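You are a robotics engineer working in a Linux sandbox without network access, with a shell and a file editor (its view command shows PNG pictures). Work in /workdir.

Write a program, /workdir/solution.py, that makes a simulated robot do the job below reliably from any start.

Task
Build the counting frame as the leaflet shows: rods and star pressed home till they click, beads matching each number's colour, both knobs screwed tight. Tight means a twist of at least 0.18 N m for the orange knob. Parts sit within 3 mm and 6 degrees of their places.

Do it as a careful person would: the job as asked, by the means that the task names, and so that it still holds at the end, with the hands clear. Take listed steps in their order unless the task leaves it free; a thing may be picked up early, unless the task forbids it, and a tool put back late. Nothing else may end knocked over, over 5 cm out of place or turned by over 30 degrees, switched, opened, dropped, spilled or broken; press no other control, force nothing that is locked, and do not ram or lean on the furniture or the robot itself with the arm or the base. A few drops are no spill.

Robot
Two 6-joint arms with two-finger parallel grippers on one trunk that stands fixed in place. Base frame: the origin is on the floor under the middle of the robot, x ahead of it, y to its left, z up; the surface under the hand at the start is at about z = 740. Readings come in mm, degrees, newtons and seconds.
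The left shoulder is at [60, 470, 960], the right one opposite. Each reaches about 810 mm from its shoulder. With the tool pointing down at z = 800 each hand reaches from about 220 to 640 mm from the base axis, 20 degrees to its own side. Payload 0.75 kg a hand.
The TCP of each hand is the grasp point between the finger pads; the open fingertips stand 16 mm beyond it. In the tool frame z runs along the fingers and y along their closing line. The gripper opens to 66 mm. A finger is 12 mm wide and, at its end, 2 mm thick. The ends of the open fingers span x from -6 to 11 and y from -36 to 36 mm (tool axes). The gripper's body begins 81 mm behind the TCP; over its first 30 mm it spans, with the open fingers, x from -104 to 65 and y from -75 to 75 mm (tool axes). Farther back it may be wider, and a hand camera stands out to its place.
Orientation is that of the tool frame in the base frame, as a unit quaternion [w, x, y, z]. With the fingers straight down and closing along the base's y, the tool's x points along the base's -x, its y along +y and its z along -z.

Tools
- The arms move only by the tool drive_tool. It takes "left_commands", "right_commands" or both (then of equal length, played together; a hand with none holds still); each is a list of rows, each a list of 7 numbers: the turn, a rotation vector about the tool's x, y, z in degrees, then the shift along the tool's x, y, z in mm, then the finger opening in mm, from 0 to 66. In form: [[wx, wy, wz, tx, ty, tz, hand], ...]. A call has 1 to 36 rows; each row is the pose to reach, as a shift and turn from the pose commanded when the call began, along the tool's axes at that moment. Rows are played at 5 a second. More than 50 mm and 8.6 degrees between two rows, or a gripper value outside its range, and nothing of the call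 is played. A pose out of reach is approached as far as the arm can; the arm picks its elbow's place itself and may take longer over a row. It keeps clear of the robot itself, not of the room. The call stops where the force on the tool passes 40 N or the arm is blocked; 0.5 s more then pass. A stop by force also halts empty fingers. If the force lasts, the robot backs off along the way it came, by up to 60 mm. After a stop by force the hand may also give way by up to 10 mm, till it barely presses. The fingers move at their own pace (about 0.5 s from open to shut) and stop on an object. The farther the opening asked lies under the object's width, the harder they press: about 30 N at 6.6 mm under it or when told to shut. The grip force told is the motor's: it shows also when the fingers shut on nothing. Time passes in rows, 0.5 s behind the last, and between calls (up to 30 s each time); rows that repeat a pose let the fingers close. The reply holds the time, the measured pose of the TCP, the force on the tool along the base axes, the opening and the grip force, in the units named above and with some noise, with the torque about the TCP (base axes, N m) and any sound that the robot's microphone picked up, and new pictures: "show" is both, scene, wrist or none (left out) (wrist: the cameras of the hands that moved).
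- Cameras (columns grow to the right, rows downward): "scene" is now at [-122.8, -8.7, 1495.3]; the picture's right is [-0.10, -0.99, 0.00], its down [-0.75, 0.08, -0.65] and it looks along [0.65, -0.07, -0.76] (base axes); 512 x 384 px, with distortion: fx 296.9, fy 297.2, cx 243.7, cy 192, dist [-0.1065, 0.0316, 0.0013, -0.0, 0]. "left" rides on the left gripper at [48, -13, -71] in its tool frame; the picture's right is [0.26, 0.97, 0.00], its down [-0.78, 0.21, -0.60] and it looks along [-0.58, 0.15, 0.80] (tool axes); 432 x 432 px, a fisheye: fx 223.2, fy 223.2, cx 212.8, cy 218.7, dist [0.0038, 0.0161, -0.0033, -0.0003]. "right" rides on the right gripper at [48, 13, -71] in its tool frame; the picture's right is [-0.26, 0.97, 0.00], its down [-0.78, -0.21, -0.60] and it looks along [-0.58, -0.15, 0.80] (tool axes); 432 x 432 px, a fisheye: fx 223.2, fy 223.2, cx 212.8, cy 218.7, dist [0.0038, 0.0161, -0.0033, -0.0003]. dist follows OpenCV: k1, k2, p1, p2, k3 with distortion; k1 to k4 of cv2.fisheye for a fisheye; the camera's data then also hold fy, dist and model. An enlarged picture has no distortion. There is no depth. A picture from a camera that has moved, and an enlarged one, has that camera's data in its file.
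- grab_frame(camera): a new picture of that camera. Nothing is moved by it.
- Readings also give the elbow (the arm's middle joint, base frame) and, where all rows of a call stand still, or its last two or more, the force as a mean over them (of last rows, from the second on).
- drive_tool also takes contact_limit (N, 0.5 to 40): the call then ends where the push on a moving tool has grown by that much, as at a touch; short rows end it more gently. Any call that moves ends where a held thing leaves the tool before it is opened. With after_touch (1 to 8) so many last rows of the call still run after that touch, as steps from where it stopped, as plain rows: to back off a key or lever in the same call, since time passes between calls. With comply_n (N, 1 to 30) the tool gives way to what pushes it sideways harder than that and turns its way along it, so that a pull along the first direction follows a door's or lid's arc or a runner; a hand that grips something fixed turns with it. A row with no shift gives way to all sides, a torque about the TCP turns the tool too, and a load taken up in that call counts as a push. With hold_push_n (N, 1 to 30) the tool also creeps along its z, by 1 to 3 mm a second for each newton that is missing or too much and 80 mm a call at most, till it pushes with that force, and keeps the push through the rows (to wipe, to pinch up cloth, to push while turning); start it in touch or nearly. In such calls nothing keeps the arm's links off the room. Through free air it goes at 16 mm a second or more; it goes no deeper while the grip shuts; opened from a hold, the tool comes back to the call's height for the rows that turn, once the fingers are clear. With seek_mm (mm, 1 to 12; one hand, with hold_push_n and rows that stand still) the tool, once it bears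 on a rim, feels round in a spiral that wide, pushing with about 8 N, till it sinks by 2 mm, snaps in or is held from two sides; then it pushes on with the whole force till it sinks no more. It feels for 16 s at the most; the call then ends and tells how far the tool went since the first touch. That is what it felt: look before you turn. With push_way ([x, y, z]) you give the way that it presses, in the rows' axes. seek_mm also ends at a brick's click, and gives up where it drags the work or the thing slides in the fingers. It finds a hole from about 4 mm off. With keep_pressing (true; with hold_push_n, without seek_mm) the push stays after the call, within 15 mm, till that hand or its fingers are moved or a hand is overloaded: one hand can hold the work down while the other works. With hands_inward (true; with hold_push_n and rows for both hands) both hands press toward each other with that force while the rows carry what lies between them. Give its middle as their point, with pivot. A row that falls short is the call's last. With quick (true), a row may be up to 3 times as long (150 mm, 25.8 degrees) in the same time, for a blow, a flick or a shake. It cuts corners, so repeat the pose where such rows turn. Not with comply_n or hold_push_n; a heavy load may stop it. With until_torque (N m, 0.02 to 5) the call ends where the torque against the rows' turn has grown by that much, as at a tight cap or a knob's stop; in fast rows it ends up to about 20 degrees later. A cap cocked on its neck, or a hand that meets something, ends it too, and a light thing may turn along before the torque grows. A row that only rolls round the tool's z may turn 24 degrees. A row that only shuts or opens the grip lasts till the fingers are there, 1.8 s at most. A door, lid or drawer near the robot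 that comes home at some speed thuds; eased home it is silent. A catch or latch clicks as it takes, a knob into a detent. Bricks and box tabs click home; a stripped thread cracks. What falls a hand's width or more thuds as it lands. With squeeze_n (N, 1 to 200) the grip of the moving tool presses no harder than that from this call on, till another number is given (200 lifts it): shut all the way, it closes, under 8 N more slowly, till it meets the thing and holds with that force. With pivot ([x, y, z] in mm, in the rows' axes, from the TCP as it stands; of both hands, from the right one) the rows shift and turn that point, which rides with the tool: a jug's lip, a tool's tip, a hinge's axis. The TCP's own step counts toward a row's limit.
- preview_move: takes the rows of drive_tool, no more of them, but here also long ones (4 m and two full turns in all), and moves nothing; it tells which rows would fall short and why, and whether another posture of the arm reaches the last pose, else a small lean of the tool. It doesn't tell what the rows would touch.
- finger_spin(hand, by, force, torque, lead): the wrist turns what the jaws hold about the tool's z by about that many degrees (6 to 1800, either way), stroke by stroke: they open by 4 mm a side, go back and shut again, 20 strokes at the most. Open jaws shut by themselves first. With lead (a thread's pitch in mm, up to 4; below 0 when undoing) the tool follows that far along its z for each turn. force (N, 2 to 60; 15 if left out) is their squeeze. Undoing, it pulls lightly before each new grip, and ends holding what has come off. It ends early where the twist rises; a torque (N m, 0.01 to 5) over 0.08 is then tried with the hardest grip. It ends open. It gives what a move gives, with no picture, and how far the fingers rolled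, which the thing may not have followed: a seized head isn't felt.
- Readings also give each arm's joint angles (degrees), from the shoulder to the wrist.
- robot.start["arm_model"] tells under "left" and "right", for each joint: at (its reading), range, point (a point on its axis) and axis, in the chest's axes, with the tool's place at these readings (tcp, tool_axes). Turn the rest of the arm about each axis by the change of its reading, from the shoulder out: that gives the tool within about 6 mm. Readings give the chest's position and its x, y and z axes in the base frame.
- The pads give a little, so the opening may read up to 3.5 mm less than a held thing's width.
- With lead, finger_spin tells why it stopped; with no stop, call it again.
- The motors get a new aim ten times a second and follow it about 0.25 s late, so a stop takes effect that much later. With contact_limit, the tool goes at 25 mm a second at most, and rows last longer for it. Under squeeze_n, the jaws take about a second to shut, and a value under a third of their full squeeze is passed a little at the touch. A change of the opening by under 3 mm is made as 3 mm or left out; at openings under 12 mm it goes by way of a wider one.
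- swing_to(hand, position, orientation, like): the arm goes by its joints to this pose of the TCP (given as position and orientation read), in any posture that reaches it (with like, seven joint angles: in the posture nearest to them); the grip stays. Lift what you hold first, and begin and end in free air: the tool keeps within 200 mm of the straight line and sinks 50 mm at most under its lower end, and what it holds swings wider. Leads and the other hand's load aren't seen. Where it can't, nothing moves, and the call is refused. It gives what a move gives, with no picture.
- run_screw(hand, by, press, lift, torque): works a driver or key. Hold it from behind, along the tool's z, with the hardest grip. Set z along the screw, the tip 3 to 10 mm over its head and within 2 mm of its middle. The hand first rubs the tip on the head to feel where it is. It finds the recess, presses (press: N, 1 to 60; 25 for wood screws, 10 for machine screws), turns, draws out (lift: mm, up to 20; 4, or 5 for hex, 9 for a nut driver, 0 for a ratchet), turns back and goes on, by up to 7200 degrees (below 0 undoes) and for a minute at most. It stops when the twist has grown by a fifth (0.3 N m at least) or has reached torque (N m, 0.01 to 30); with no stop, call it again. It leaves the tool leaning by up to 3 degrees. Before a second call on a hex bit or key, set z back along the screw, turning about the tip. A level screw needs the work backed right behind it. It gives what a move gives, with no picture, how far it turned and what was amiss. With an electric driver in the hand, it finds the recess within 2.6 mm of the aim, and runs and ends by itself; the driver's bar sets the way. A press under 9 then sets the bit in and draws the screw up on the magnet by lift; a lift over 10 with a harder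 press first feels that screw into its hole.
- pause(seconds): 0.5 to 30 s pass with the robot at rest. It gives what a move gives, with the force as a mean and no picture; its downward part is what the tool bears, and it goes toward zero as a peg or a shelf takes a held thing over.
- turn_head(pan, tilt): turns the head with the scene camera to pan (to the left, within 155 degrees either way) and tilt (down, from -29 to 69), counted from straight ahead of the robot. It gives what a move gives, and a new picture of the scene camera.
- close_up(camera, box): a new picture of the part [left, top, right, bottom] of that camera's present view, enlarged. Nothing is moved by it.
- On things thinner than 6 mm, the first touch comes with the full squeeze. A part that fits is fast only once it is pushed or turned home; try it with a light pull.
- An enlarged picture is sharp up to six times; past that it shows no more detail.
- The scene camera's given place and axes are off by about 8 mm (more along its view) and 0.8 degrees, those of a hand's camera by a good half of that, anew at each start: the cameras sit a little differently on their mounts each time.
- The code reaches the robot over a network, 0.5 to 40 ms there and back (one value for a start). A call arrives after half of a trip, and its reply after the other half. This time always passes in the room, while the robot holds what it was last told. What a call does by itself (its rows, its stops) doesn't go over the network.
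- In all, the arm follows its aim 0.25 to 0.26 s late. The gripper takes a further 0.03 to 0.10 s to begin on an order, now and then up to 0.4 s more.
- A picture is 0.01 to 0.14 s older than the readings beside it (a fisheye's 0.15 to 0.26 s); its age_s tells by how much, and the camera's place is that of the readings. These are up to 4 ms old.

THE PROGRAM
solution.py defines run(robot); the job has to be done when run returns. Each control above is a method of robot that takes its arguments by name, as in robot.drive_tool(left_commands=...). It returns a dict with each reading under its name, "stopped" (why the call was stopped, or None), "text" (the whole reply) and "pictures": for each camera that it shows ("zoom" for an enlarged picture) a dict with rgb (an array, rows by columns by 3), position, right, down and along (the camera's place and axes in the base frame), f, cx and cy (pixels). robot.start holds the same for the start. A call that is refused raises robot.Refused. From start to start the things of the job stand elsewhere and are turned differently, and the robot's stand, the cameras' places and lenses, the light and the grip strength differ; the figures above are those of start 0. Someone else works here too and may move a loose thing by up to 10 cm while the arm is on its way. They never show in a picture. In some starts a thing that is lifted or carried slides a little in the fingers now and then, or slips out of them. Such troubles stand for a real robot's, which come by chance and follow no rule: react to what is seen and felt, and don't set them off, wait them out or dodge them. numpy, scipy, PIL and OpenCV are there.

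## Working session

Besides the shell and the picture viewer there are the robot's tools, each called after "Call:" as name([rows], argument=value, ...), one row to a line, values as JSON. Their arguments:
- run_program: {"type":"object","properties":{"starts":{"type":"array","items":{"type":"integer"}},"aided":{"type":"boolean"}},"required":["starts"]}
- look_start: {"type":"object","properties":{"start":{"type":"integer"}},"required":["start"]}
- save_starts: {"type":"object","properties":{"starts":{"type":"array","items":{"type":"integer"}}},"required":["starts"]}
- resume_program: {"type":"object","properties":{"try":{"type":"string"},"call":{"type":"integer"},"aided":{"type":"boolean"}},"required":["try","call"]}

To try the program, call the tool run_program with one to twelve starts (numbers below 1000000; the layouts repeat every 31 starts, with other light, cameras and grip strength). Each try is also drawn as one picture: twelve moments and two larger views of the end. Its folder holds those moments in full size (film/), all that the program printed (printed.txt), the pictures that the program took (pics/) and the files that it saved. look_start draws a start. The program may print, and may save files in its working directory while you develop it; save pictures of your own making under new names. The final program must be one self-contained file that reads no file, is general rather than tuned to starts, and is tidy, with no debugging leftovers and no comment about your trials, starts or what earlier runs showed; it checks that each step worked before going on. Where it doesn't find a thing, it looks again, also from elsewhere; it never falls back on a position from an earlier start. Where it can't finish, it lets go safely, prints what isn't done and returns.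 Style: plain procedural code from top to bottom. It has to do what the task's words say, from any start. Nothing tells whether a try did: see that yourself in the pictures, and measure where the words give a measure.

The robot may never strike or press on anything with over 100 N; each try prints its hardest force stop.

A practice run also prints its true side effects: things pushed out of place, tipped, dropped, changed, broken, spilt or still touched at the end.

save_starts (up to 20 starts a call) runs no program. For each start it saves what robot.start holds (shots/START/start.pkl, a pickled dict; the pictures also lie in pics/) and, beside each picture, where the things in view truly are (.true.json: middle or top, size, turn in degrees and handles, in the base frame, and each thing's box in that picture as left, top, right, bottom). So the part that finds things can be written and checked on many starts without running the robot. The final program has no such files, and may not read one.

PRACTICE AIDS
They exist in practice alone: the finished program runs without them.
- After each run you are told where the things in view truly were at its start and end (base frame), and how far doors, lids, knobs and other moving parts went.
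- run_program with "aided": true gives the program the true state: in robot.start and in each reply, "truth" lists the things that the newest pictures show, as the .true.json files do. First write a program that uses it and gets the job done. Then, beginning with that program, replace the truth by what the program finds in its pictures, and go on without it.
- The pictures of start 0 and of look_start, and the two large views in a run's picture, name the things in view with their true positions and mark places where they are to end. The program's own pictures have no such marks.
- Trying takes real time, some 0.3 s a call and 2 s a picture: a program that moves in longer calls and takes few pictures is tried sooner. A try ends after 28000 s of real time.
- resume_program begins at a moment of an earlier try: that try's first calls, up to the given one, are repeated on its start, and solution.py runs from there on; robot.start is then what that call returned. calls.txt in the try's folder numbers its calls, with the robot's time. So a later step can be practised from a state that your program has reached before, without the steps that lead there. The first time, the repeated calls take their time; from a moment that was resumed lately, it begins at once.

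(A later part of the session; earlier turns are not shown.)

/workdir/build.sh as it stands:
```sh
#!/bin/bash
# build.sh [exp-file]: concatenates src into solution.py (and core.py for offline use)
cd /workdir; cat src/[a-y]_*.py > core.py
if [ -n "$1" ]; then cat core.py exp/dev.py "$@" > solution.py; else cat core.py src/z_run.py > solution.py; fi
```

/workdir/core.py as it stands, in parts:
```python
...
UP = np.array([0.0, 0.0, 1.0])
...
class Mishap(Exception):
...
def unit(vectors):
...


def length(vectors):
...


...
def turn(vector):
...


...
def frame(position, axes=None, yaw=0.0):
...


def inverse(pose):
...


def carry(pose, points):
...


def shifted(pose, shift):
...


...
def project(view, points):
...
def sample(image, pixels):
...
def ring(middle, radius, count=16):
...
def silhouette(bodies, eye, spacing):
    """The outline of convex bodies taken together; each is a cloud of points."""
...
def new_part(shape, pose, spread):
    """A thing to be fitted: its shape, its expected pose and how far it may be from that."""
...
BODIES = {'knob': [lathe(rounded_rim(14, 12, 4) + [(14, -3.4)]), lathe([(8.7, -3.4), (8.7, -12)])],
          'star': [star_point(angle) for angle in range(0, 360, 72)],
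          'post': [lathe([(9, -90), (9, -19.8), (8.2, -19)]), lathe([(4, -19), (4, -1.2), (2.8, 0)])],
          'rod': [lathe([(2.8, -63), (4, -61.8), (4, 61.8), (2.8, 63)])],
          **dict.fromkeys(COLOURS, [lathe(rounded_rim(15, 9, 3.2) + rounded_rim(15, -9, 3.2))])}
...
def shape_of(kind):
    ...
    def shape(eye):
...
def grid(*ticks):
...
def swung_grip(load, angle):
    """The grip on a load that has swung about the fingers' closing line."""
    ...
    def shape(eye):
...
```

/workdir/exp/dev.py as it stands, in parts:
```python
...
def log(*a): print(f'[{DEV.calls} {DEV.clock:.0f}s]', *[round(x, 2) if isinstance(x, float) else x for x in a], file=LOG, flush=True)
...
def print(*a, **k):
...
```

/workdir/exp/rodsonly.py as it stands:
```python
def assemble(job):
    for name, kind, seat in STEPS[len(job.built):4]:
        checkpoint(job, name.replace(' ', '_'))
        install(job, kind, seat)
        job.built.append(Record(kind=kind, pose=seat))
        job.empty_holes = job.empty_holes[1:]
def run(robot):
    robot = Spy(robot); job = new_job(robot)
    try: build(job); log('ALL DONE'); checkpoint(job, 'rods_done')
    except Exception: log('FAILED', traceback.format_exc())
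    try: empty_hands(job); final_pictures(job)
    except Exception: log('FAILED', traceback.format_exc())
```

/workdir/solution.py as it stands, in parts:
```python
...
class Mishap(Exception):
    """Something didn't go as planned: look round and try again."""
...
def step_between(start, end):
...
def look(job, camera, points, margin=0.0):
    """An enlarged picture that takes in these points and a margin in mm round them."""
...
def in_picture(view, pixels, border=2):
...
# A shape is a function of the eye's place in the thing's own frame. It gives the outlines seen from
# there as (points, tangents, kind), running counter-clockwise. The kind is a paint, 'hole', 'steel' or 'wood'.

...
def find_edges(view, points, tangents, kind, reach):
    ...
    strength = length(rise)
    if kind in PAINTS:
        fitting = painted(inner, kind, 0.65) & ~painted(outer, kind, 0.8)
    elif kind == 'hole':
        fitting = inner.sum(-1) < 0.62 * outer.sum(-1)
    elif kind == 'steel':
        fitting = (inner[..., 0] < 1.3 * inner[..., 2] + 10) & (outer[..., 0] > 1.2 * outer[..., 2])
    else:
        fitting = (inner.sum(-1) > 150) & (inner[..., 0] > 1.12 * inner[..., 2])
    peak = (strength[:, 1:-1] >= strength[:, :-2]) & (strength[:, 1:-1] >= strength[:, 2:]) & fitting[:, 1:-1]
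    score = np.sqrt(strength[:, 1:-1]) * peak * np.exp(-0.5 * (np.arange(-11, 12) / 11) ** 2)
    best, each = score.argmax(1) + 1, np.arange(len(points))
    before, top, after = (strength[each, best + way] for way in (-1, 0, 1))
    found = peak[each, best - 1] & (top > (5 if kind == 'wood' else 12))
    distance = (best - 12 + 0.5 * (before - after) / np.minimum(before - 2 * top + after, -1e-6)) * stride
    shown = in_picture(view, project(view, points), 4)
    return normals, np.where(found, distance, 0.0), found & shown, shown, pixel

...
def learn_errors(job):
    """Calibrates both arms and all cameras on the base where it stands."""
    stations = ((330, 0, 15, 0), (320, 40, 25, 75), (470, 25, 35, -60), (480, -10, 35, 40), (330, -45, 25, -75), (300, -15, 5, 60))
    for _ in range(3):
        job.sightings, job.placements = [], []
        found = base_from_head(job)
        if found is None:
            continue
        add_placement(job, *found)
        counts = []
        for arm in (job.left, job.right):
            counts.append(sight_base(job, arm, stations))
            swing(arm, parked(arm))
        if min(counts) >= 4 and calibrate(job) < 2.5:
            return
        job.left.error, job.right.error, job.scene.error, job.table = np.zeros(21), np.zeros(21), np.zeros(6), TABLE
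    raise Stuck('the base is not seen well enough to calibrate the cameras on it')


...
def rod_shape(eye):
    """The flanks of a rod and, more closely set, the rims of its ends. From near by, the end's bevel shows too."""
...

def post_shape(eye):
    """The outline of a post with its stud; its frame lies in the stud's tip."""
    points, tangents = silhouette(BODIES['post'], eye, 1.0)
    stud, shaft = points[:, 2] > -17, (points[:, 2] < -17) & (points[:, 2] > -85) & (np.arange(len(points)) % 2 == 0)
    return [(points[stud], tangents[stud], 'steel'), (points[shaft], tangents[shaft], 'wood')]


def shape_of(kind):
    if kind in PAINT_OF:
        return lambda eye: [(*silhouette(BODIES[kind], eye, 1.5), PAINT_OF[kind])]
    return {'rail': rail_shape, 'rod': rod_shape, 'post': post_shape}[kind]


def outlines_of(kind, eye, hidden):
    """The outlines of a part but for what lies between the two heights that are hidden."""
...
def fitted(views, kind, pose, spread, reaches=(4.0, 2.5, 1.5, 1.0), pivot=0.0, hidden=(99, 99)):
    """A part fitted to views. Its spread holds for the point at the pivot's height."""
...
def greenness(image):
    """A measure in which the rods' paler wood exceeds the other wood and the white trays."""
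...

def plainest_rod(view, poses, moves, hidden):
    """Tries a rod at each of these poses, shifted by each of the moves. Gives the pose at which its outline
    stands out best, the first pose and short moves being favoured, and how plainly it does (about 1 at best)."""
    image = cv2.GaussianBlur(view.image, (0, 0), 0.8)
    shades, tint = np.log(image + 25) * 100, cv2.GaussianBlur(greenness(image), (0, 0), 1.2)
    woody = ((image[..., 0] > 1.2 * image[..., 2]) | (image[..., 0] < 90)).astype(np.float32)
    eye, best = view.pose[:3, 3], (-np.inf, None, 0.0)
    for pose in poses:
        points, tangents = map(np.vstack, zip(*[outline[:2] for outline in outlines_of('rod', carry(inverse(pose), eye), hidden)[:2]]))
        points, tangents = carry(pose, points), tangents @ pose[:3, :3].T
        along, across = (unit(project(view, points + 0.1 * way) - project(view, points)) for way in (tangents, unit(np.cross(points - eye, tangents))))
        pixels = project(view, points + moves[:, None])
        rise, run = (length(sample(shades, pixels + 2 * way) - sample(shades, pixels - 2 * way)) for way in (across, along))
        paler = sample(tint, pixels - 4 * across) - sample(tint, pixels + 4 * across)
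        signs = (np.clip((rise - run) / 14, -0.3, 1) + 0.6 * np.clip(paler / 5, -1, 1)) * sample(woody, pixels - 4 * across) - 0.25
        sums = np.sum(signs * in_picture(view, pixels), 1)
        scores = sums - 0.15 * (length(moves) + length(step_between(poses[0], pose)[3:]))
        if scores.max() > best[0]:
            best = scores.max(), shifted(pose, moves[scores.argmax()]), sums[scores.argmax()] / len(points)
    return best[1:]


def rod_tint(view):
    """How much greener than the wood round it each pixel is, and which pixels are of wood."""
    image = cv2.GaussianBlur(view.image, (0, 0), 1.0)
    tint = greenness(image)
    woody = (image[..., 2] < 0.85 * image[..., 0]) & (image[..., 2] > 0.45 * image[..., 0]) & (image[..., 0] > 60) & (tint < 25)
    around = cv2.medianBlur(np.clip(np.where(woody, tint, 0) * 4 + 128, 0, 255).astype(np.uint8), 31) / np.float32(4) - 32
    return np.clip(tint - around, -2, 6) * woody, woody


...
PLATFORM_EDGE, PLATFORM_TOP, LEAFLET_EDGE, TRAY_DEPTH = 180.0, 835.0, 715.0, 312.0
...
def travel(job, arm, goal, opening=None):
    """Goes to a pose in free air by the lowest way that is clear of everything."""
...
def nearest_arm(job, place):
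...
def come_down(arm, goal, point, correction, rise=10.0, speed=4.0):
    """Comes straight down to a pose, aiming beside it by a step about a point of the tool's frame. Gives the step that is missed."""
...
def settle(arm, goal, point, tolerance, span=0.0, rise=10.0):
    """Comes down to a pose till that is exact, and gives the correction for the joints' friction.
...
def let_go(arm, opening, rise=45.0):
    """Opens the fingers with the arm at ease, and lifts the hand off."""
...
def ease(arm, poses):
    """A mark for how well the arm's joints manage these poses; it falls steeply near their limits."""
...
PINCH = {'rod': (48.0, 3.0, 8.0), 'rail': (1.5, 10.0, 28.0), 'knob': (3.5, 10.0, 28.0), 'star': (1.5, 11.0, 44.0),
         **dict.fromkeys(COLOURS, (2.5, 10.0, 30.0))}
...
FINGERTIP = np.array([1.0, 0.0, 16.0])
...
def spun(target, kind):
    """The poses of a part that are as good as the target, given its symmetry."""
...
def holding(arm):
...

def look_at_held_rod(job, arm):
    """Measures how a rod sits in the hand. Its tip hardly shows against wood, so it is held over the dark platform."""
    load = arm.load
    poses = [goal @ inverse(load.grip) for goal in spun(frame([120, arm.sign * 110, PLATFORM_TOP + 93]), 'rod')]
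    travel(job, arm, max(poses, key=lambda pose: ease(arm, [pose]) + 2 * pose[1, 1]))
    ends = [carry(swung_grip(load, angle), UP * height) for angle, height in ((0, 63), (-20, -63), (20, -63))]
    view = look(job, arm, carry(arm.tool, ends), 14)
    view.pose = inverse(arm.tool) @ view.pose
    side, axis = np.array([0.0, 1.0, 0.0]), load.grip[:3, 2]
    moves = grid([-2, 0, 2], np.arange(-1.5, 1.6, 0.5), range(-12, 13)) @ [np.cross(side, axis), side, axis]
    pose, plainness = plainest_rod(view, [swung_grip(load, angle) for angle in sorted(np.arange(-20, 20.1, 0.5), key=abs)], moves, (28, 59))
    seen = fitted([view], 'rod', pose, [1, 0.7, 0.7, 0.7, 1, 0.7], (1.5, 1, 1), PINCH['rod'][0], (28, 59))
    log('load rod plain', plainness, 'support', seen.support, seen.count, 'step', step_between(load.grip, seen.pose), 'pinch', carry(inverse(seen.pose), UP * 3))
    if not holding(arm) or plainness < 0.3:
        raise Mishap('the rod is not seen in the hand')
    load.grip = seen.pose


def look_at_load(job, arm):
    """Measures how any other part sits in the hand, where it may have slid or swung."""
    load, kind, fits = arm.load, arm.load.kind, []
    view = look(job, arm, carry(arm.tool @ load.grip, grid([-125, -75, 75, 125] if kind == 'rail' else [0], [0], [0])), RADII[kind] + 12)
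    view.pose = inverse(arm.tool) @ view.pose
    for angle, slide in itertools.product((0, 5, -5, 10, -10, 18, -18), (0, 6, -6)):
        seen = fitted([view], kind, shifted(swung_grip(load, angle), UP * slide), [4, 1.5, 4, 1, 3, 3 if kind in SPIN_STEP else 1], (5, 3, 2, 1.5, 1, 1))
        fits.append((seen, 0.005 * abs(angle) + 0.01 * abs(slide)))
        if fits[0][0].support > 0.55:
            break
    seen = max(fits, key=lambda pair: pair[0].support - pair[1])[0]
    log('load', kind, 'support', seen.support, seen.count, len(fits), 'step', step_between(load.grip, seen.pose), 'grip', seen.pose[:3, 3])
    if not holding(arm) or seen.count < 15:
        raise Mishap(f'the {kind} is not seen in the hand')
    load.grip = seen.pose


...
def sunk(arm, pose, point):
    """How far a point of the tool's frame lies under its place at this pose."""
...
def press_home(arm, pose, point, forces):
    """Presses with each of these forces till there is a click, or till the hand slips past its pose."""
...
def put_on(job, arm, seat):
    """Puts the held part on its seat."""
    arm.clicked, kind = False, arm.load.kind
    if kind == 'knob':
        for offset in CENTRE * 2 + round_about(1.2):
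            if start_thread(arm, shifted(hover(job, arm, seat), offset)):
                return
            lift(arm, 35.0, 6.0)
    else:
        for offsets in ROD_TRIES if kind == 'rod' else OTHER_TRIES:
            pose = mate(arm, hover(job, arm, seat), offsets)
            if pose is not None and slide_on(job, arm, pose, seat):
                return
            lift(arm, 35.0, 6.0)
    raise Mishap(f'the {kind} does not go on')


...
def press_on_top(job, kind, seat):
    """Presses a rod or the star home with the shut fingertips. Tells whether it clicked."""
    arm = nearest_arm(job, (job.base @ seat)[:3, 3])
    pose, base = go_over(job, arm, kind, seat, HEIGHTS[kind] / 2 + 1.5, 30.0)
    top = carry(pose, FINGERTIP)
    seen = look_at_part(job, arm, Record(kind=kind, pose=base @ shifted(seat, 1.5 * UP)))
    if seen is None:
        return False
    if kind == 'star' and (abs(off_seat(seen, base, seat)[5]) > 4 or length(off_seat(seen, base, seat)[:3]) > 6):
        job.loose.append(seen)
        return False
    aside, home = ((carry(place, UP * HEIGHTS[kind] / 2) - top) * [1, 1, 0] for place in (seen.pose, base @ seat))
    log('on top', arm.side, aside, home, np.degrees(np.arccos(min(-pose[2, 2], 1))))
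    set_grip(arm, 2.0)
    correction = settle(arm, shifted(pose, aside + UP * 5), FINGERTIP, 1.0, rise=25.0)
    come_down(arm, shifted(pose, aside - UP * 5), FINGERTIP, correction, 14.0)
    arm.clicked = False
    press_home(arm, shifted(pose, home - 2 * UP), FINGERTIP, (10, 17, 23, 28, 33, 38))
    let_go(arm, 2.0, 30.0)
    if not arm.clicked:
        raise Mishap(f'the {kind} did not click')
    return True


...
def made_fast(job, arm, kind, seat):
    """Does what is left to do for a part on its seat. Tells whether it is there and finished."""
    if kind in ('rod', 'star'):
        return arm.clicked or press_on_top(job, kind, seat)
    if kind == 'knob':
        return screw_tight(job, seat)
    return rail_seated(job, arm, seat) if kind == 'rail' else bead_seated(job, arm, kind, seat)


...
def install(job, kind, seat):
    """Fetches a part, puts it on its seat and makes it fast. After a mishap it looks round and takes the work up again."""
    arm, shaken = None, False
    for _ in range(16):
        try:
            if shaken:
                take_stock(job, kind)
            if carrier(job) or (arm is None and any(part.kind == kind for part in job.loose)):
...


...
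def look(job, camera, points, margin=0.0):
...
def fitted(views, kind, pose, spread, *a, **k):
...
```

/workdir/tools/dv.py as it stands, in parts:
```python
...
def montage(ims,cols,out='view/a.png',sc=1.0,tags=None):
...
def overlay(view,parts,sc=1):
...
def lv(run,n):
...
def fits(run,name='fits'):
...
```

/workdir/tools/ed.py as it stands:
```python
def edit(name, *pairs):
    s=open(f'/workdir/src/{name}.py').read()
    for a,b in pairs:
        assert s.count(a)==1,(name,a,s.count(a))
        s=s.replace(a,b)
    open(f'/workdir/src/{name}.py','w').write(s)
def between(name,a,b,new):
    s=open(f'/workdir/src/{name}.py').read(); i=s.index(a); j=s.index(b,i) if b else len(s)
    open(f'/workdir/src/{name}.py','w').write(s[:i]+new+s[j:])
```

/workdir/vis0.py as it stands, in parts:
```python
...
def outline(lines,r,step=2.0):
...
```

View /workdir/view/a.png

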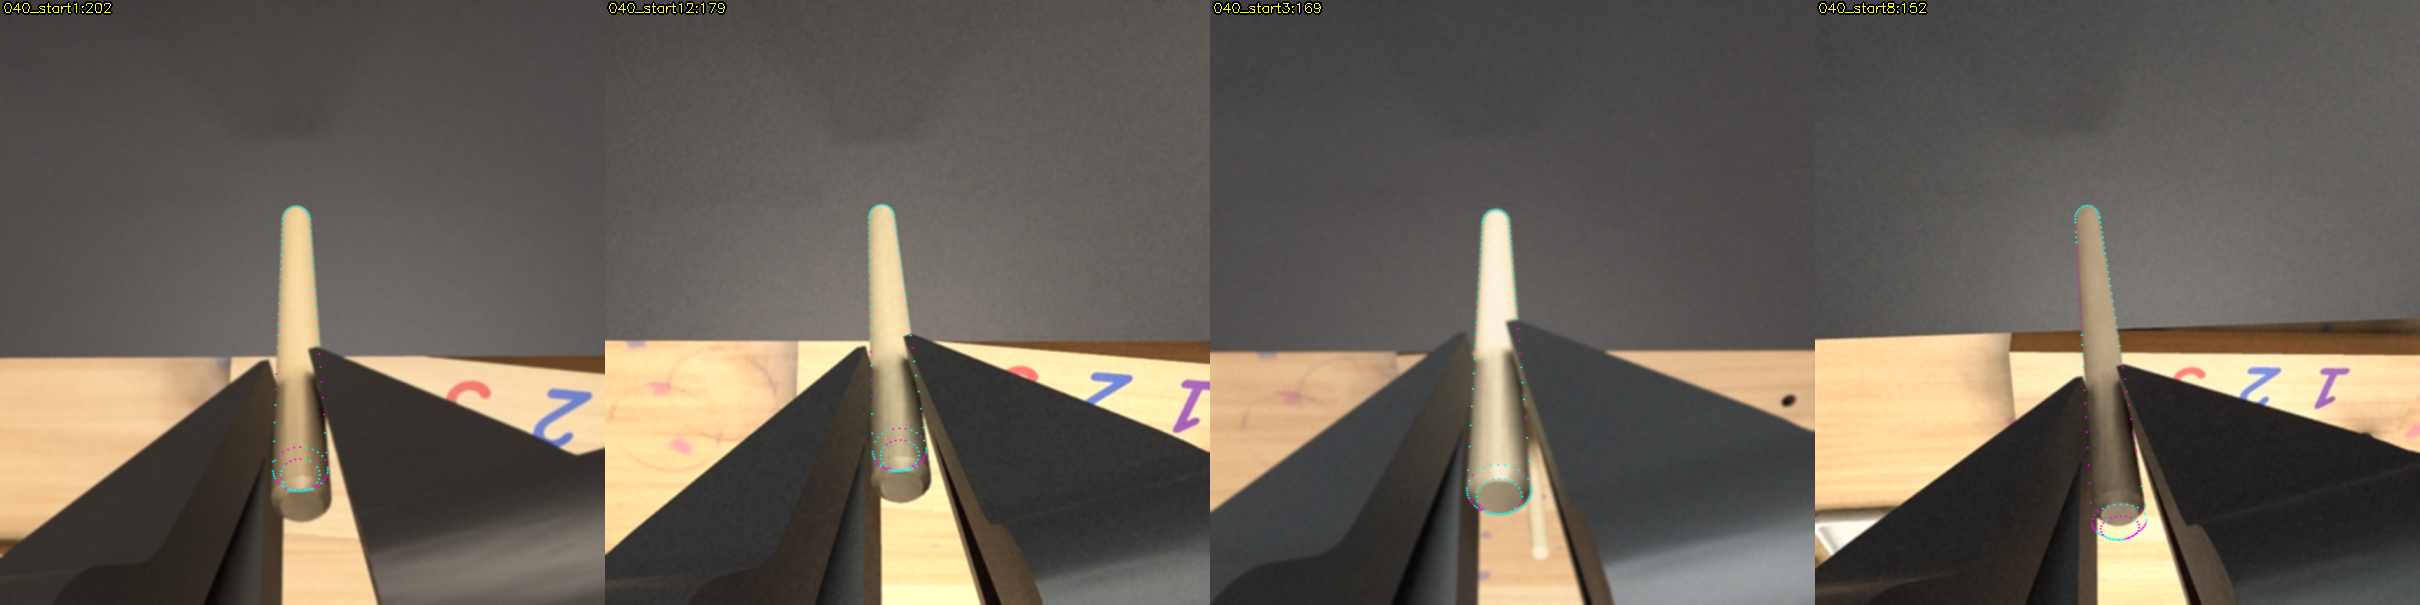

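```bash
cd /workdir && cat > tools/heldset.py <<'E'
import sys; sys.path.insert(0,'/workdir/tools')
from dv import *
import re,glob,os
def held_set(pat):
    out=[]
    for d in sorted(glob.glob(f'runs/{pat}')):
        run=os.path.basename(d); F=fits(run); first=True
        for l in open(f'{d}/log.txt'):
            if 'PICK' in l: first=True
            m=re.match(r'\[(\d+) .*load rod plain.*step \[(.*?)\]',l)
            if m:
                n=int(m.group(1)); st=np.array(m.group(2).split(),float); v=lv(run,n); f=[f for f in F if f[0]==n][-1]
                seen=inverse(v.tool)@f[3]; grip=frame(seen[:3,3]-st[:3],turn(-st[3:])@seen[:3,:3]); v.pose=inverse(v.tool)@v.pose
                out.append(Record(run=run,n=n,view=v,grip=grip,seen=seen,first=first)); first=False
    return out
def tops(S,poses,cols=8,out='view/a.png',tags=None):
    ims=[]
    for s,P in zip(S,poses):
        im=overlay(s.view,[new_part(shape_of('rod'),P,[1]*6)],2)
        c=(project(s.view,carry(s.grip,UP*61))*2).astype(int); t=(project(s.view,carry(P,-UP*60))*2).astype(int)
        pad=cv2.copyMakeBorder(im,150,150,150,150,0)
        ims.append(np.vstack([pad[t[1]+150-30:t[1]+150+30,t[0]+150-70:t[0]+150+70],pad[c[1]+150-90:c[1]+150+90,c[0]+150-70:c[0]+150+70]]))
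    montage(ims,cols,out,tags=tags or [f'{s.run[9:]}:{s.n}' for s in S])
if __name__=='__main__':
    S=held_set(sys.argv[1]); print(len(S)); tops(S,[s.seen for s in S],13)
E
python3 tools/heldset.py '040_*'
```

```text
24
```

View /workdir/view/a.png

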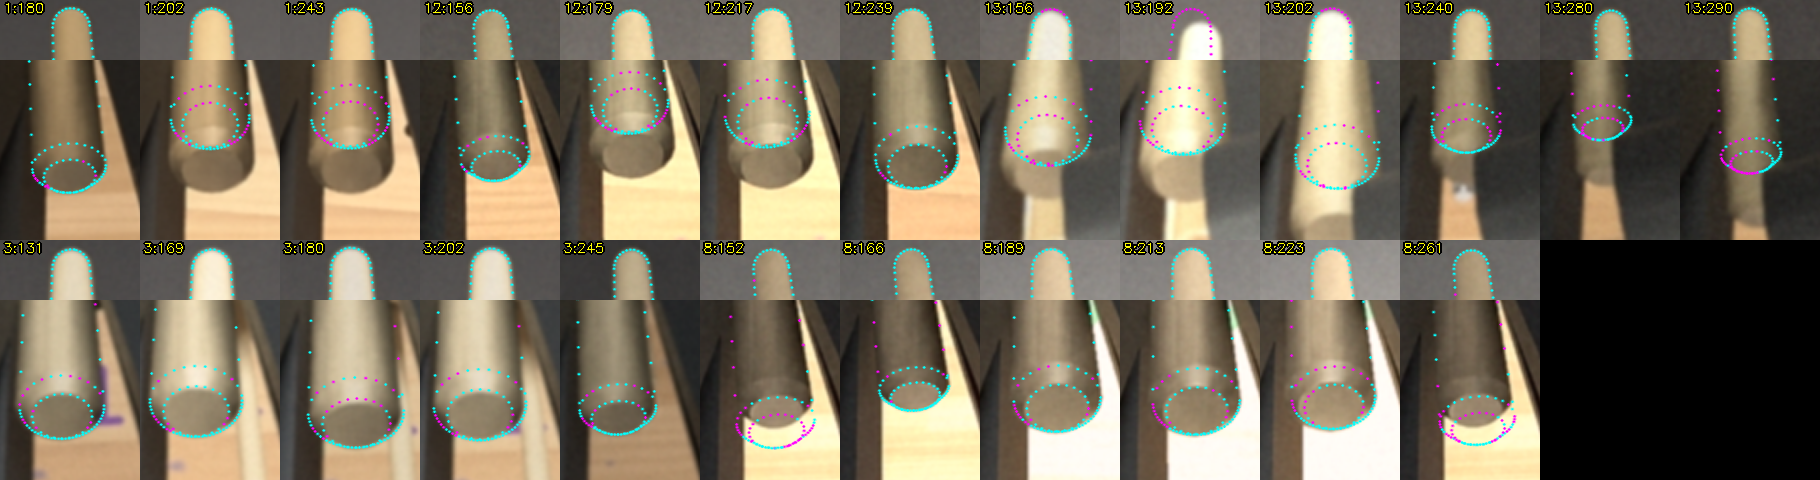

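```bash
cd /workdir && cat > tools/held2.py <<'E'
import sys; sys.path.insert(0,'/workdir/tools')
from heldset import *
import time
def contrast(view, image, pose, outline, moves, gap=2.0, crosswise=True):
    points, tangents = carry(pose, outline[0]), outline[1] @ pose[:3, :3].T
    way = unit(np.cross(points - view.pose[:3, 3], tangents)) if crosswise else tangents
    step = gap * unit(project(view, points + 0.1 * way) - project(view, points))
    pixels = project(view, points + moves[:, None])
    return sample(image, pixels + step) - sample(image, pixels - step)
def held(view, load, W=1.0, PEN=0.4):
    shades = np.log(view.image + 25) * 100
    side, axis = np.array([0.0, 1.0, 0.0]), load.grip[:3, 2]
    moves = grid(np.arange(-1.5, 1.6, 0.5), np.arange(-18, 18.1, 0.75)) @ [side, axis]
    best = (-np.inf,)
    for angle in np.arange(-20, 20.1, 0.4):
        pose = swung_grip(load, angle)
        points, tangents = silhouette(BODIES['rod'], carry(inverse(pose), view.pose[:3, 3]), 0.6)
        kept = (points[:, 2] < 15) & ((np.abs(tangents[:, 2]) < 0.9) | (np.arange(len(points)) % 4 == 0))
        tip = np.clip(length(contrast(view, shades, pose, (points[kept], tangents[kept]), moves)) / 40, 0, 1).mean(1)
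        top = np.clip(contrast(view, shades, pose, ring(UP * 63, 2.8, 24), moves).mean(-1) / 12, -0.3, 1).mean(1)
        scores = 100 * tip + 24 * W * top - PEN * length(moves) - 0.15 * abs(angle)
        k = scores.argmax()
        if scores[k] > best[0]: best = scores[k], shifted(pose, moves[k]), tip[k], top[k], angle, moves[k]
    return best
if __name__=='__main__':
    S=held_set(sys.argv[1]); P=[]
    for s in S:
        t=time.time(); b=held(s.view,Record(kind='rod',grip=s.grip)); P.append(b[1])
        print(s.run[9:],s.n,s.first,'tip %.2f top %.2f ang %.1f'%b[2:5],b[5],'%.1fs'%(time.time()-t))
    tops(S,P,13)
E
python3 tools/held2.py '040_*'
```

```text
1 180 True tip 0.96 top 0.70 ang 0.4 [-0.26  0.5  -1.48] 0.4s
1 202 True tip 1.00 top 0.57 ang -0.0 [-0.    0.5  -0.75] 0.4s
1 243 True tip 1.00 top 0.58 ang -0.4 [-0.   0.5 -1.5] 0.4s
12 156 True tip 0.99 top 0.55 ang -0.4 [-0.13  0.5  -0.74] 0.4s
12 179 True tip 1.00 top 0.56 ang -0.4 [-0.    0.5   0.75] 0.4s
12 217 True tip 1.00 top 0.59 ang 0.4 [0.  0.5 0. ] 0.4s
12 239 True tip 1.00 top 0.62 ang -0.0 [-0.    0.5  -0.75] 0.3s
13 156 True tip 0.99 top 0.42 ang -0.0 [-0.   0.5 -1.5] 0.3s
13 192 True tip 0.98 top 0.42 ang 0.8 [-0.   -0.   -0.75] 0.3s
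13 202 False tip 0.98 top 0.48 ang 2.4 [-0.17  1.55 -9.  ] 0.3s
13 240 True tip 0.98 top 0.52 ang -0.4 [-0.13  0.5  -0.74] 0.3s
13 280 True tip 0.93 top 0.40 ang 0.8 [-0.77  0.   -2.11] 0.4s
13 290 False tip 0.95 top 0.31 ang 2.8 [-2.82  0.46 -7.75] 0.4s
3 131 True tip 1.00 top 0.67 ang -0.0 [-0.  -0.  -1.5] 0.3s
3 169 True tip 0.98 top 0.62 ang -0.8 [ 0.   -0.5  -0.75] 0.3s
3 180 False tip 1.00 top 0.65 ang 2.8 [ 0.05  0.5  -1.5 ] 0.4s
3 202 True tip 1.00 top 0.66 ang -0.4 [-0.  -0.5 -1.5] 0.4s
3 245 True tip 0.99 top 0.70 ang -0.4 [-0.26 -1.   -1.48] 0.3s
8 152 True tip 0.88 top 0.39 ang -0.0 [-0.26  0.5  -1.48] 0.3s
8 166 False tip 0.91 top 0.40 ang 2.4 [ 0.26 -0.    1.48] 0.3s
8 189 True tip 0.92 top 0.37 ang -0.4 [-0.    0.5  -0.75] 0.3s
8 213 True tip 0.93 top 0.42 ang -0.4 [-0.    0.5  -0.75] 0.3s
8 223 False tip 0.91 top 0.49 ang 0.8 [0.  0.5 0. ] 0.3s
8 261 True tip 0.86 top 0.44 ang -0.4 [-0.26  0.5  -1.48] 0.3s
```

View /workdir/view/a.png

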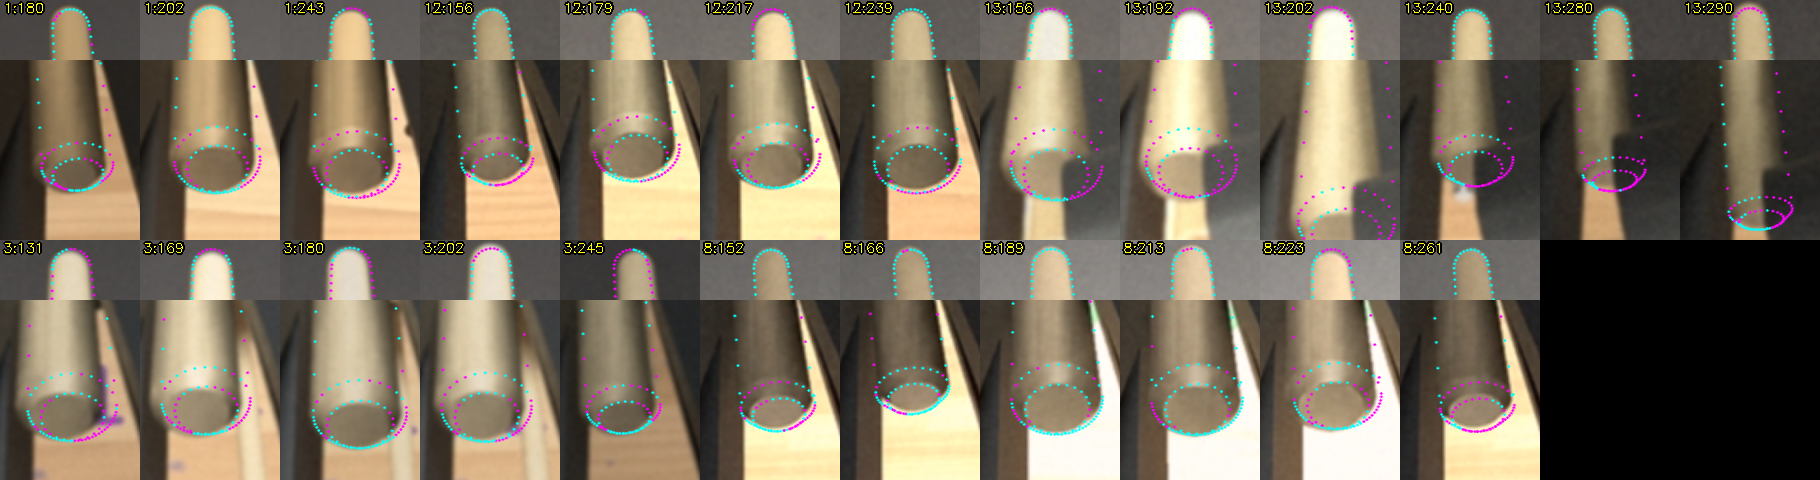

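```bash
cd /workdir && python3 - <<'E'
import sys; sys.path.insert(0,'tools')
from ed import *
edit('c_vision',
("The kind is a paint, 'hole', 'steel' or 'wood'.", "The kind is a paint, 'hole', 'steel', 'wood' or 'any'."),
("        fitting = (inner.sum(-1) > 150) & (inner[..., 0] > 1.12 * inner[..., 2])\n", "        fitting = (inner.sum(-1) > 150) & (inner[..., 0] > 1.12 * inner[..., 2]) | (kind == 'any')\n"))
edit('f_parts',
("def post_shape(eye):", '''def tip_shape(eye):
    """The end of a held rod that stands out from the fingers."""
    points, tangents, _ = rod_shape(eye)[0]
    return [(points[points[:, 2] < 15], tangents[points[:, 2] < 15], 'any')]


def post_shape(eye):'''),
("{'rail': rail_shape, 'rod': rod_shape, 'post': post_shape}", "{'rail': rail_shape, 'rod': rod_shape, 'tip': tip_shape, 'post': post_shape}"))
between('f_parts', "def plainest_rod(", "def rod_tint(", '''def outline_pixels(view, pose, points, tangents, moves):
    """Where an outline of a thing at this pose shows after each of the moves, and the picture's ways along and across it."""
    points, tangents = carry(pose, points), tangents @ pose[:3, :3].T
    normals = unit(np.cross(points - view.pose[:3, 3], tangents))
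    return project(view, points + moves[:, None]), *(unit(project(view, points + 0.1 * way) - project(view, points)) for way in (tangents, normals))


def contrast(image, pixels, way):
    return sample(image, pixels + way) - sample(image, pixels - way)


def plainest_rod(view, poses, moves, hidden):
    """Tries a rod at each of these poses, shifted by each of the moves. Gives the pose at which its outline
    stands out best, the first pose and short moves being favoured, and how plainly it does (about 1 at best)."""
    image = cv2.GaussianBlur(view.image, (0, 0), 0.8)
    shades, tint = np.log(image + 25) * 100, cv2.GaussianBlur(greenness(image), (0, 0), 1.2)
    woody = ((image[..., 0] > 1.2 * image[..., 2]) | (image[..., 0] < 90)).astype(np.float32)
    best = (-np.inf, None, 0.0)
    for pose in poses:
        outlines = outlines_of('rod', carry(inverse(pose), view.pose[:3, 3]), hidden)[:2]
        pixels, along, across = outline_pixels(view, pose, *map(np.vstack, zip(*[outline[:2] for outline in outlines])), moves)
        edge = length(contrast(shades, pixels, 2 * across)) - length(contrast(shades, pixels, 2 * along))
        signs = np.clip(edge / 14, -0.3, 1) + 0.6 * np.clip(contrast(tint, pixels, -4 * across) / 5, -1, 1)
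        sums = np.sum((signs * sample(woody, pixels - 4 * across) - 0.25) * in_picture(view, pixels), 1)
        scores = sums - 0.15 * (length(moves) + length(step_between(poses[0], pose)[3:]))
        if scores.max() > best[0]:
            best = scores.max(), shifted(pose, moves[scores.argmax()]), sums[scores.argmax()] / len(along)
    return best[1:]


''')
between('j_pick', "def look_at_held_rod(", "def look_at_load(", '''def rod_in_hand(view, load):
    """The grip, swung and slid, at which a rod's tip stands out best and its upper end shows as a dark disc."""
    shades, best = np.log(view.image + 25) * 100, (-np.inf, None)
    moves = grid(np.arange(-1.5, 1.6, 0.5), np.arange(-18, 18.1, 0.75)) @ [[0, 1, 0], load.grip[:3, 2]]
    for angle in np.arange(-20, 20.1, 0.4):
        pose = swung_grip(load, angle)
        outlines = tip_shape(carry(inverse(pose), view.pose[:3, 3]))[0][:2], ring(UP * 63, 2.8, 24)
        tip, disc = (contrast(shades, pixels, 2 * across) for pixels, _, across in (outline_pixels(view, pose, *outline, moves) for outline in outlines))
        scores = np.minimum(2.5 * length(tip), 100).mean(1) + np.clip(2 * disc.mean(-1), -7, 24).mean(1) - 0.4 * length(moves) - 0.15 * abs(angle)
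        best = max(best, (scores.max(), shifted(pose, moves[scores.argmax()])), key=lambda pair: pair[0])
    return best[1]


def look_at_held_rod(job, arm):
    """Measures how a rod sits in the hand. Its tip hardly shows against wood, so it is held over the dark platform."""
    load = arm.load
    poses = [goal @ inverse(load.grip) for goal in spun(frame([120, arm.sign * 110, PLATFORM_TOP + 93]), 'rod')]
    travel(job, arm, max(poses, key=lambda pose: ease(arm, [pose]) + 2 * pose[1, 1]))
    ends = [carry(swung_grip(load, angle), UP * height) for angle, height in ((0, 70), (-20, -63), (20, -63))]
    view = look(job, arm, carry(arm.tool, ends), 14)
    view.pose = inverse(arm.tool) @ view.pose
    seen = fitted([view], 'tip', rod_in_hand(view, load), [0.2, 0.5, 0.2, 0.7, 1, 0.7], (1.5, 1, 1), PINCH['rod'][0])
    log('load rod plain support', seen.support, seen.count, 'step', step_between(load.grip, seen.pose), 'pinch', carry(inverse(seen.pose), UP * 3))
    if not holding(arm) or seen.support < 0.4:
        raise Mishap('the rod is not seen in the hand')
    load.grip = seen.pose


''')
edit('k_place', ("    arm.clicked, kind = False, arm.load.kind\n", "    job.left.clicked, job.right.clicked, kind = False, False, arm.load.kind\n"))
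edit('m_job', ("    arm, shaken = None, False\n    for _ in range(16):", "    arm, shaken = None, False\n    job.left.clicked = job.right.clicked = False\n    for _ in range(16):"),
("                arm = nearest_arm(job, (job.base @ seat)[:3, 3])\n                arm.clicked = False\n", "                arm = nearest_arm(job, (job.base @ seat)[:3, 3])\n"))
edit('l_fasten', ('Tells whether it clicked."""', 'Tells whether it was on its seat."""'),
('''    correction = settle(arm, shifted(pose, aside + UP * 5), FINGERTIP, 1.0, rise=25.0)
    come_down(arm, shifted(pose, aside - UP * 5), FINGERTIP, correction, 14.0)
    arm.clicked = False
    press_home(arm, shifted(pose, home - 2 * UP), FINGERTIP, (10, 17, 23, 28, 33, 38))
    let_go(arm, 2.0, 30.0)
    if not arm.clicked:
        raise Mishap(f'the {kind} did not click')
    return True
''', '''    for _ in range(3):
        correction = settle(arm, shifted(pose, aside + UP * 5), FINGERTIP, 1.0, rise=25.0)
        come_down(arm, shifted(pose, aside - UP * 5), FINGERTIP, correction, 14.0)
        press_home(arm, shifted(pose, home - 2 * UP), FINGERTIP, (10, 17, 23, 28, 33, 38))
        slipped = sunk(arm, pose, FINGERTIP) > 5
        let_go(arm, 2.0, 30.0)
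        if arm.clicked:
            return True
        if slipped:
            raise Mishap(f'the fingers slipped off the {kind}')
    print(f'The {kind} bears a firm push on its seat, but no click was heard.')
    return True
'''),
("        return arm.clicked or press_on_top(job, kind, seat)", "        return job.left.clicked or job.right.clicked or press_on_top(job, kind, seat)"))
E
./build.sh exp/rodsonly.py && python3 tools/lint.py solution.py | tail -3
cat > tools/held3.py <<'E'
import sys; sys.path.insert(0,'/workdir/tools')
from heldset import *
S=held_set(sys.argv[1]); P=[]
for s in S:
    p=rod_in_hand(s.view,Record(kind='rod',grip=s.grip)); f=fitted([s.view], 'tip', p, [0.2, 0.5, 0.2, 0.7, 1, 0.7], (1.5, 1, 1), 48.)
    print(s.run[9:],s.n,s.first,'%.2f'%f.support,f.count,'tip vs prior',carry(f.pose,-63*UP)-carry(s.grip,-63*UP),'pinch',carry(inverse(f.pose),UP*3)); P.append(f.pose)
tops(S,P,13)
E
python3 tools/held3.py '040_*'
```

```text
undefined []
unused ['_', 'balls_of', 'final_check', 'restore', 'star_point', 'stroke_outline', 'time']
dups {'assemble', 'fitted', 'look'}
1 180 True 0.94 49 tip vs prior [ 1.02  0.14 -1.71] pinch [ 1.96  0.03 47.15]
1 202 True 1.00 44 tip vs prior [ 0.37  0.24 -0.74] pinch [ 1.44  0.19 47.06]
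1 243 True 1.00 44 tip vs prior [-1.36  0.16 -1.49] pinch [ 1.04  0.03 46.24]
12 156 True 1.00 53 tip vs prior [-0.59  0.47 -0.64] pinch [ 1.17 -0.08 48.21]
12 179 True 1.00 45 tip vs prior [-1.17  0.13  0.75] pinch [ 0.39 -0.26 48.55]
12 217 True 1.00 46 tip vs prior [-0.16  0.61  0.  ] pinch [ 0.47 -0.44 47.64]
12 239 True 1.00 45 tip vs prior [-0.42  0.15 -0.74] pinch [ 2.04 -0.35 47.71]
13 156 True 0.98 43 tip vs prior [-0.17  0.06 -1.5 ] pinch [ 0.18  0.01 46.72]
13 192 True 0.98 43 tip vs prior [ 0.77 -0.24 -0.76] pinch [ 0.11  0.29 45.54]
13 202 False 0.98 47 tip vs prior [ 3.97  1.87 -9.18] pinch [ 0.87 -0.06 42.52]
13 240 True 0.98 49 tip vs prior [-0.99  0.45 -0.59] pinch [-0.15 -0.07 48.43]
13 280 True 0.86 50 tip vs prior [ 0.97  0.13 -2.79] pinch [ 1.89  0.21 44.74]
13 290 False 0.93 57 tip vs prior [  3.26   0.59 -10.19] pinch [ 0.92  0.55 45.33]
3 131 True 1.00 44 tip vs prior [-0.35 -0.65 -1.5 ] pinch [ 0.69  0.84 45.93]
3 169 True 0.98 43 tip vs prior [-2.19 -0.77 -0.8 ] pinch [-1.24  1.13 45.79]
3 180 False 0.98 46 tip vs prior [ 5.23 -0.19 -1.47] pinch [ 0.44  0.74 42.19]
3 202 True 1.00 44 tip vs prior [ 0.07 -0.6  -1.49] pinch [ 0.78  0.95 46.47]
3 245 True 1.00 52 tip vs prior [-1.69 -0.19 -1.24] pinch [-0.41  1.15 45.65]
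8 152 True 0.81 42 tip vs prior [ 0.06  0.31 -1.52] pinch [-0.21 -0.48 47.46]
8 166 False 0.80 43 tip vs prior [ 5.17 -0.05  0.46] pinch [ 1.31 -0.03 45.61]
8 189 True 0.98 43 tip vs prior [-0.37  0.32 -0.73] pinch [ 0.77 -0.16 46.72]
8 213 True 0.88 38 tip vs prior [-0.25  0.52 -0.73] pinch [ 1.17 -0.08 47.48]
8 223 False 1.00 44 tip vs prior [0.91 0.06 0.  ] pinch [-0.74 -0.55 49.95]
8 261 True 0.85 44 tip vs prior [-0.93  0.45 -1.36] pinch [-0.44 -0.45 46.99]
```

```bash
cd /workdir; for s in 4 9; do echo "== $s"; grep -E "INJECT|search|PICK|look rod|\] grip|MISHAP|FAILED|Stuck|stopped" runs/039_start$s/log.txt | sed -E 's/ +/ /g; s/\[ /[/g; s/^\[([0-9]+) [0-9]+s\]/\1/' | awk '/INJECT/{f=1} f' | cut -c1-140 | head -24; done
```

```text
== 4
212 INJECTED DROP rod [311.37 -69.2 876.93]
214 MISHAP the held thing left the tool
233 search rod [(382, 394, 747, 0.5)]
237 look rod support 0.22 19 step [0.58 -2.59 0.1 -0.33 -0.25 0. ]
256 search rod [(404, -244, 747, 0.48)]
256 PICK rod right -18.93 26.0 [2.8 37.16 120.35 72.07 52.1 29.99] tilt 50.0 [404.21 -243.74 747.3 ]
259 look rod support 0.73 94 step [-0.65 -10.18 0.6 0.91 -0.25 -0.2 ]
261 MISHAP the right hand came down on something
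280 search rod [(382, 403, 747, 0.47), (337, -114, 772, 0.45)]
280 PICK rod left -12.35 26.0 [-40.96 44.84 99.97 36.25 76.09 28.04] tilt 50.0 [382.21 402.91 747.3 ]
283 look rod support 0.73 94 step [-0.76 -2.65 0.24 0.22 -0.03 -0.75]
286 grip 5.6 [2.01 -0.52 1.59 -0.55 -0.44 0.14] 33.0
288 * drive_tool stopped in row 7 (left hand): the held thing left the tool; the commanded pose is now the measured one
288 MISHAP stopped in row 7 (left hand): the held thing left the tool; the commanded pose is now the measured one
308 search rod [(367, 330, 747, 0.5), (368, 372, 747, 0.46)]
313 look rod support 0.21 18 step [1.33 -1.4 -0.01 -0.07 -0.04 89.22]
332 search rod [(371, 405, 747, 0.5), (367, 320, 747, 0.49)]
332 PICK rod left -16.71 26.0 [-39.78 37.09 109.82 34.52 64.17 30.43] tilt 40.0 [371.19 404.89 747.3 ]
335 look rod support 0.78 102 step [-2.43 -6.34 -0.29 0.13 0.22 0.33]
340 grip 5.6 [1.01 -0.9 1.78 -0.21 -0.76 -0.05] 33.1
342 * drive_tool stopped in row 7 (left hand): the held thing left the tool; the commanded pose is now the measured one
342 MISHAP stopped in row 7 (left hand): the held thing left the tool; the commanded pose is now the measured one
362 search rod [(328, 294, 747, 0.46)]
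366 look rod support 0.24 20 step [1.7 -2.73 0.54 0.23 0.21 -0. ]
== 9
```

```bash
cd /workdir && for r in runs/039_start{0,2,4,7,9,10} runs/038_start*; do echo "$(basename $r): $(grep -E 'INJECTED DROP rod|\] survey' $r/log.txt | sed -E 's/^\[([0-9]+) [0-9]+s\] survey.*/s\1/; s/^\[([0-9]+) [0-9]+s\] INJ.*/D\1/' | head -12 | tr '\n' ' ')"; done; grep -c . runs/039_start9/log.txt; grep -E "MISHAP|FAILED|Stuck|stopped|INJ|PLAN" runs/039_start9/log.txt | cut -c1-130 | head -8
```

```text
039_start0: s53 s149 D156 s171 s188 D217 s232 s249 s265 s304 s355 s370 
039_start2: s51 s158 D202 s217 s234 s288 s317 s355 s364 s373 s382 s391 
039_start4: s52 s120 D212 s227 s250 s274 s302 s326 s356 s379 
039_start7: s51 s136 D143 s158 s175 s191 s283 s307 s331 s355 s381 s404 
039_start9: s51 s122 s175 s208 s239 s270 s301 s334 s365 s396 s429 s461 
039_start10: s51 s149 D199 s214 s231 s247 s263 s280 s296 D344 s359 s376 
038_start10: s50 s133 D142 s180 s253 s307 
038_start2: s49 s159 D166 D178 D190 D202 s216 s304 s349 
038_start3: s50 s117 D125 D138 D151 D163 s177 s250 s296 
038_start4: s50 s116 D123 D135 D148 D161 s175 s258 s309 
038_start7: s49 s130 D138 D151 D164 D177 s191 s275 s326 
308
[0 0s] PLAN {'rod': (3,), 'blue': (2,), 'green': (3,), 'knob': (2,), 'rail': (1,)}
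[158 216s]   * drive_tool stopped in row 4 (left hand): the force on the tool passed its limit at 41 N 
[161 220s] MISHAP the rod did not click
[191 261s]   * drive_tool stopped in row 5 (left hand): the force on the tool passed its limit at 41 N 
[194 264s] MISHAP the rod did not click
[222 300s]   * drive_tool stopped in row 3 (left hand): the force on the tool passed its limit at 45 N 
[225 304s] MISHAP the rod did not click
[253 341s]   * drive_tool stopped in row 5 (left hand): the force on the tool passed its limit at 40 N 
```

```bash
cd /workdir && cat > tools/diff1.py <<'E'
import sys; sys.path.insert(0,'/workdir/tools')
from dv import *
CASES=[('039_start0',149,171),('039_start2',158,217),('039_start4',120,227),('039_start7',136,158),('039_start10',149,214),('039_start10',149,359),('038_start2',159,216),('038_start3',117,177),('038_start4',116,175),('038_start7',130,191)]
def tiles(run,n): return [lv(run,k) for k in range(n-5,n+1)]
if __name__=='__main__':
    ims=[];tags=[]
    for run,a,b in CASES[:6]:
        A,B=tiles(run,a),tiles(run,b)
        xs,ys=np.arange(720,180,-1.5),np.arange(520,-520,-1.5)
        P=grid(xs,ys,[745]).reshape(len(xs),len(ys),3); D=np.zeros(P.shape[:2])
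        for u,v in zip(A,B):
            d=length(sample(u.image,project(u,P))-sample(v.image,project(v,P)))*in_picture(v,project(v,P)); D=np.maximum(D,d)
        ims.append(np.dstack([D*6]*3)); tags.append(f'{run} {b}')
    montage(ims,3,tags=tags,sc=.9)
E
python3 tools/diff1.py
```

```text
(no output)
```

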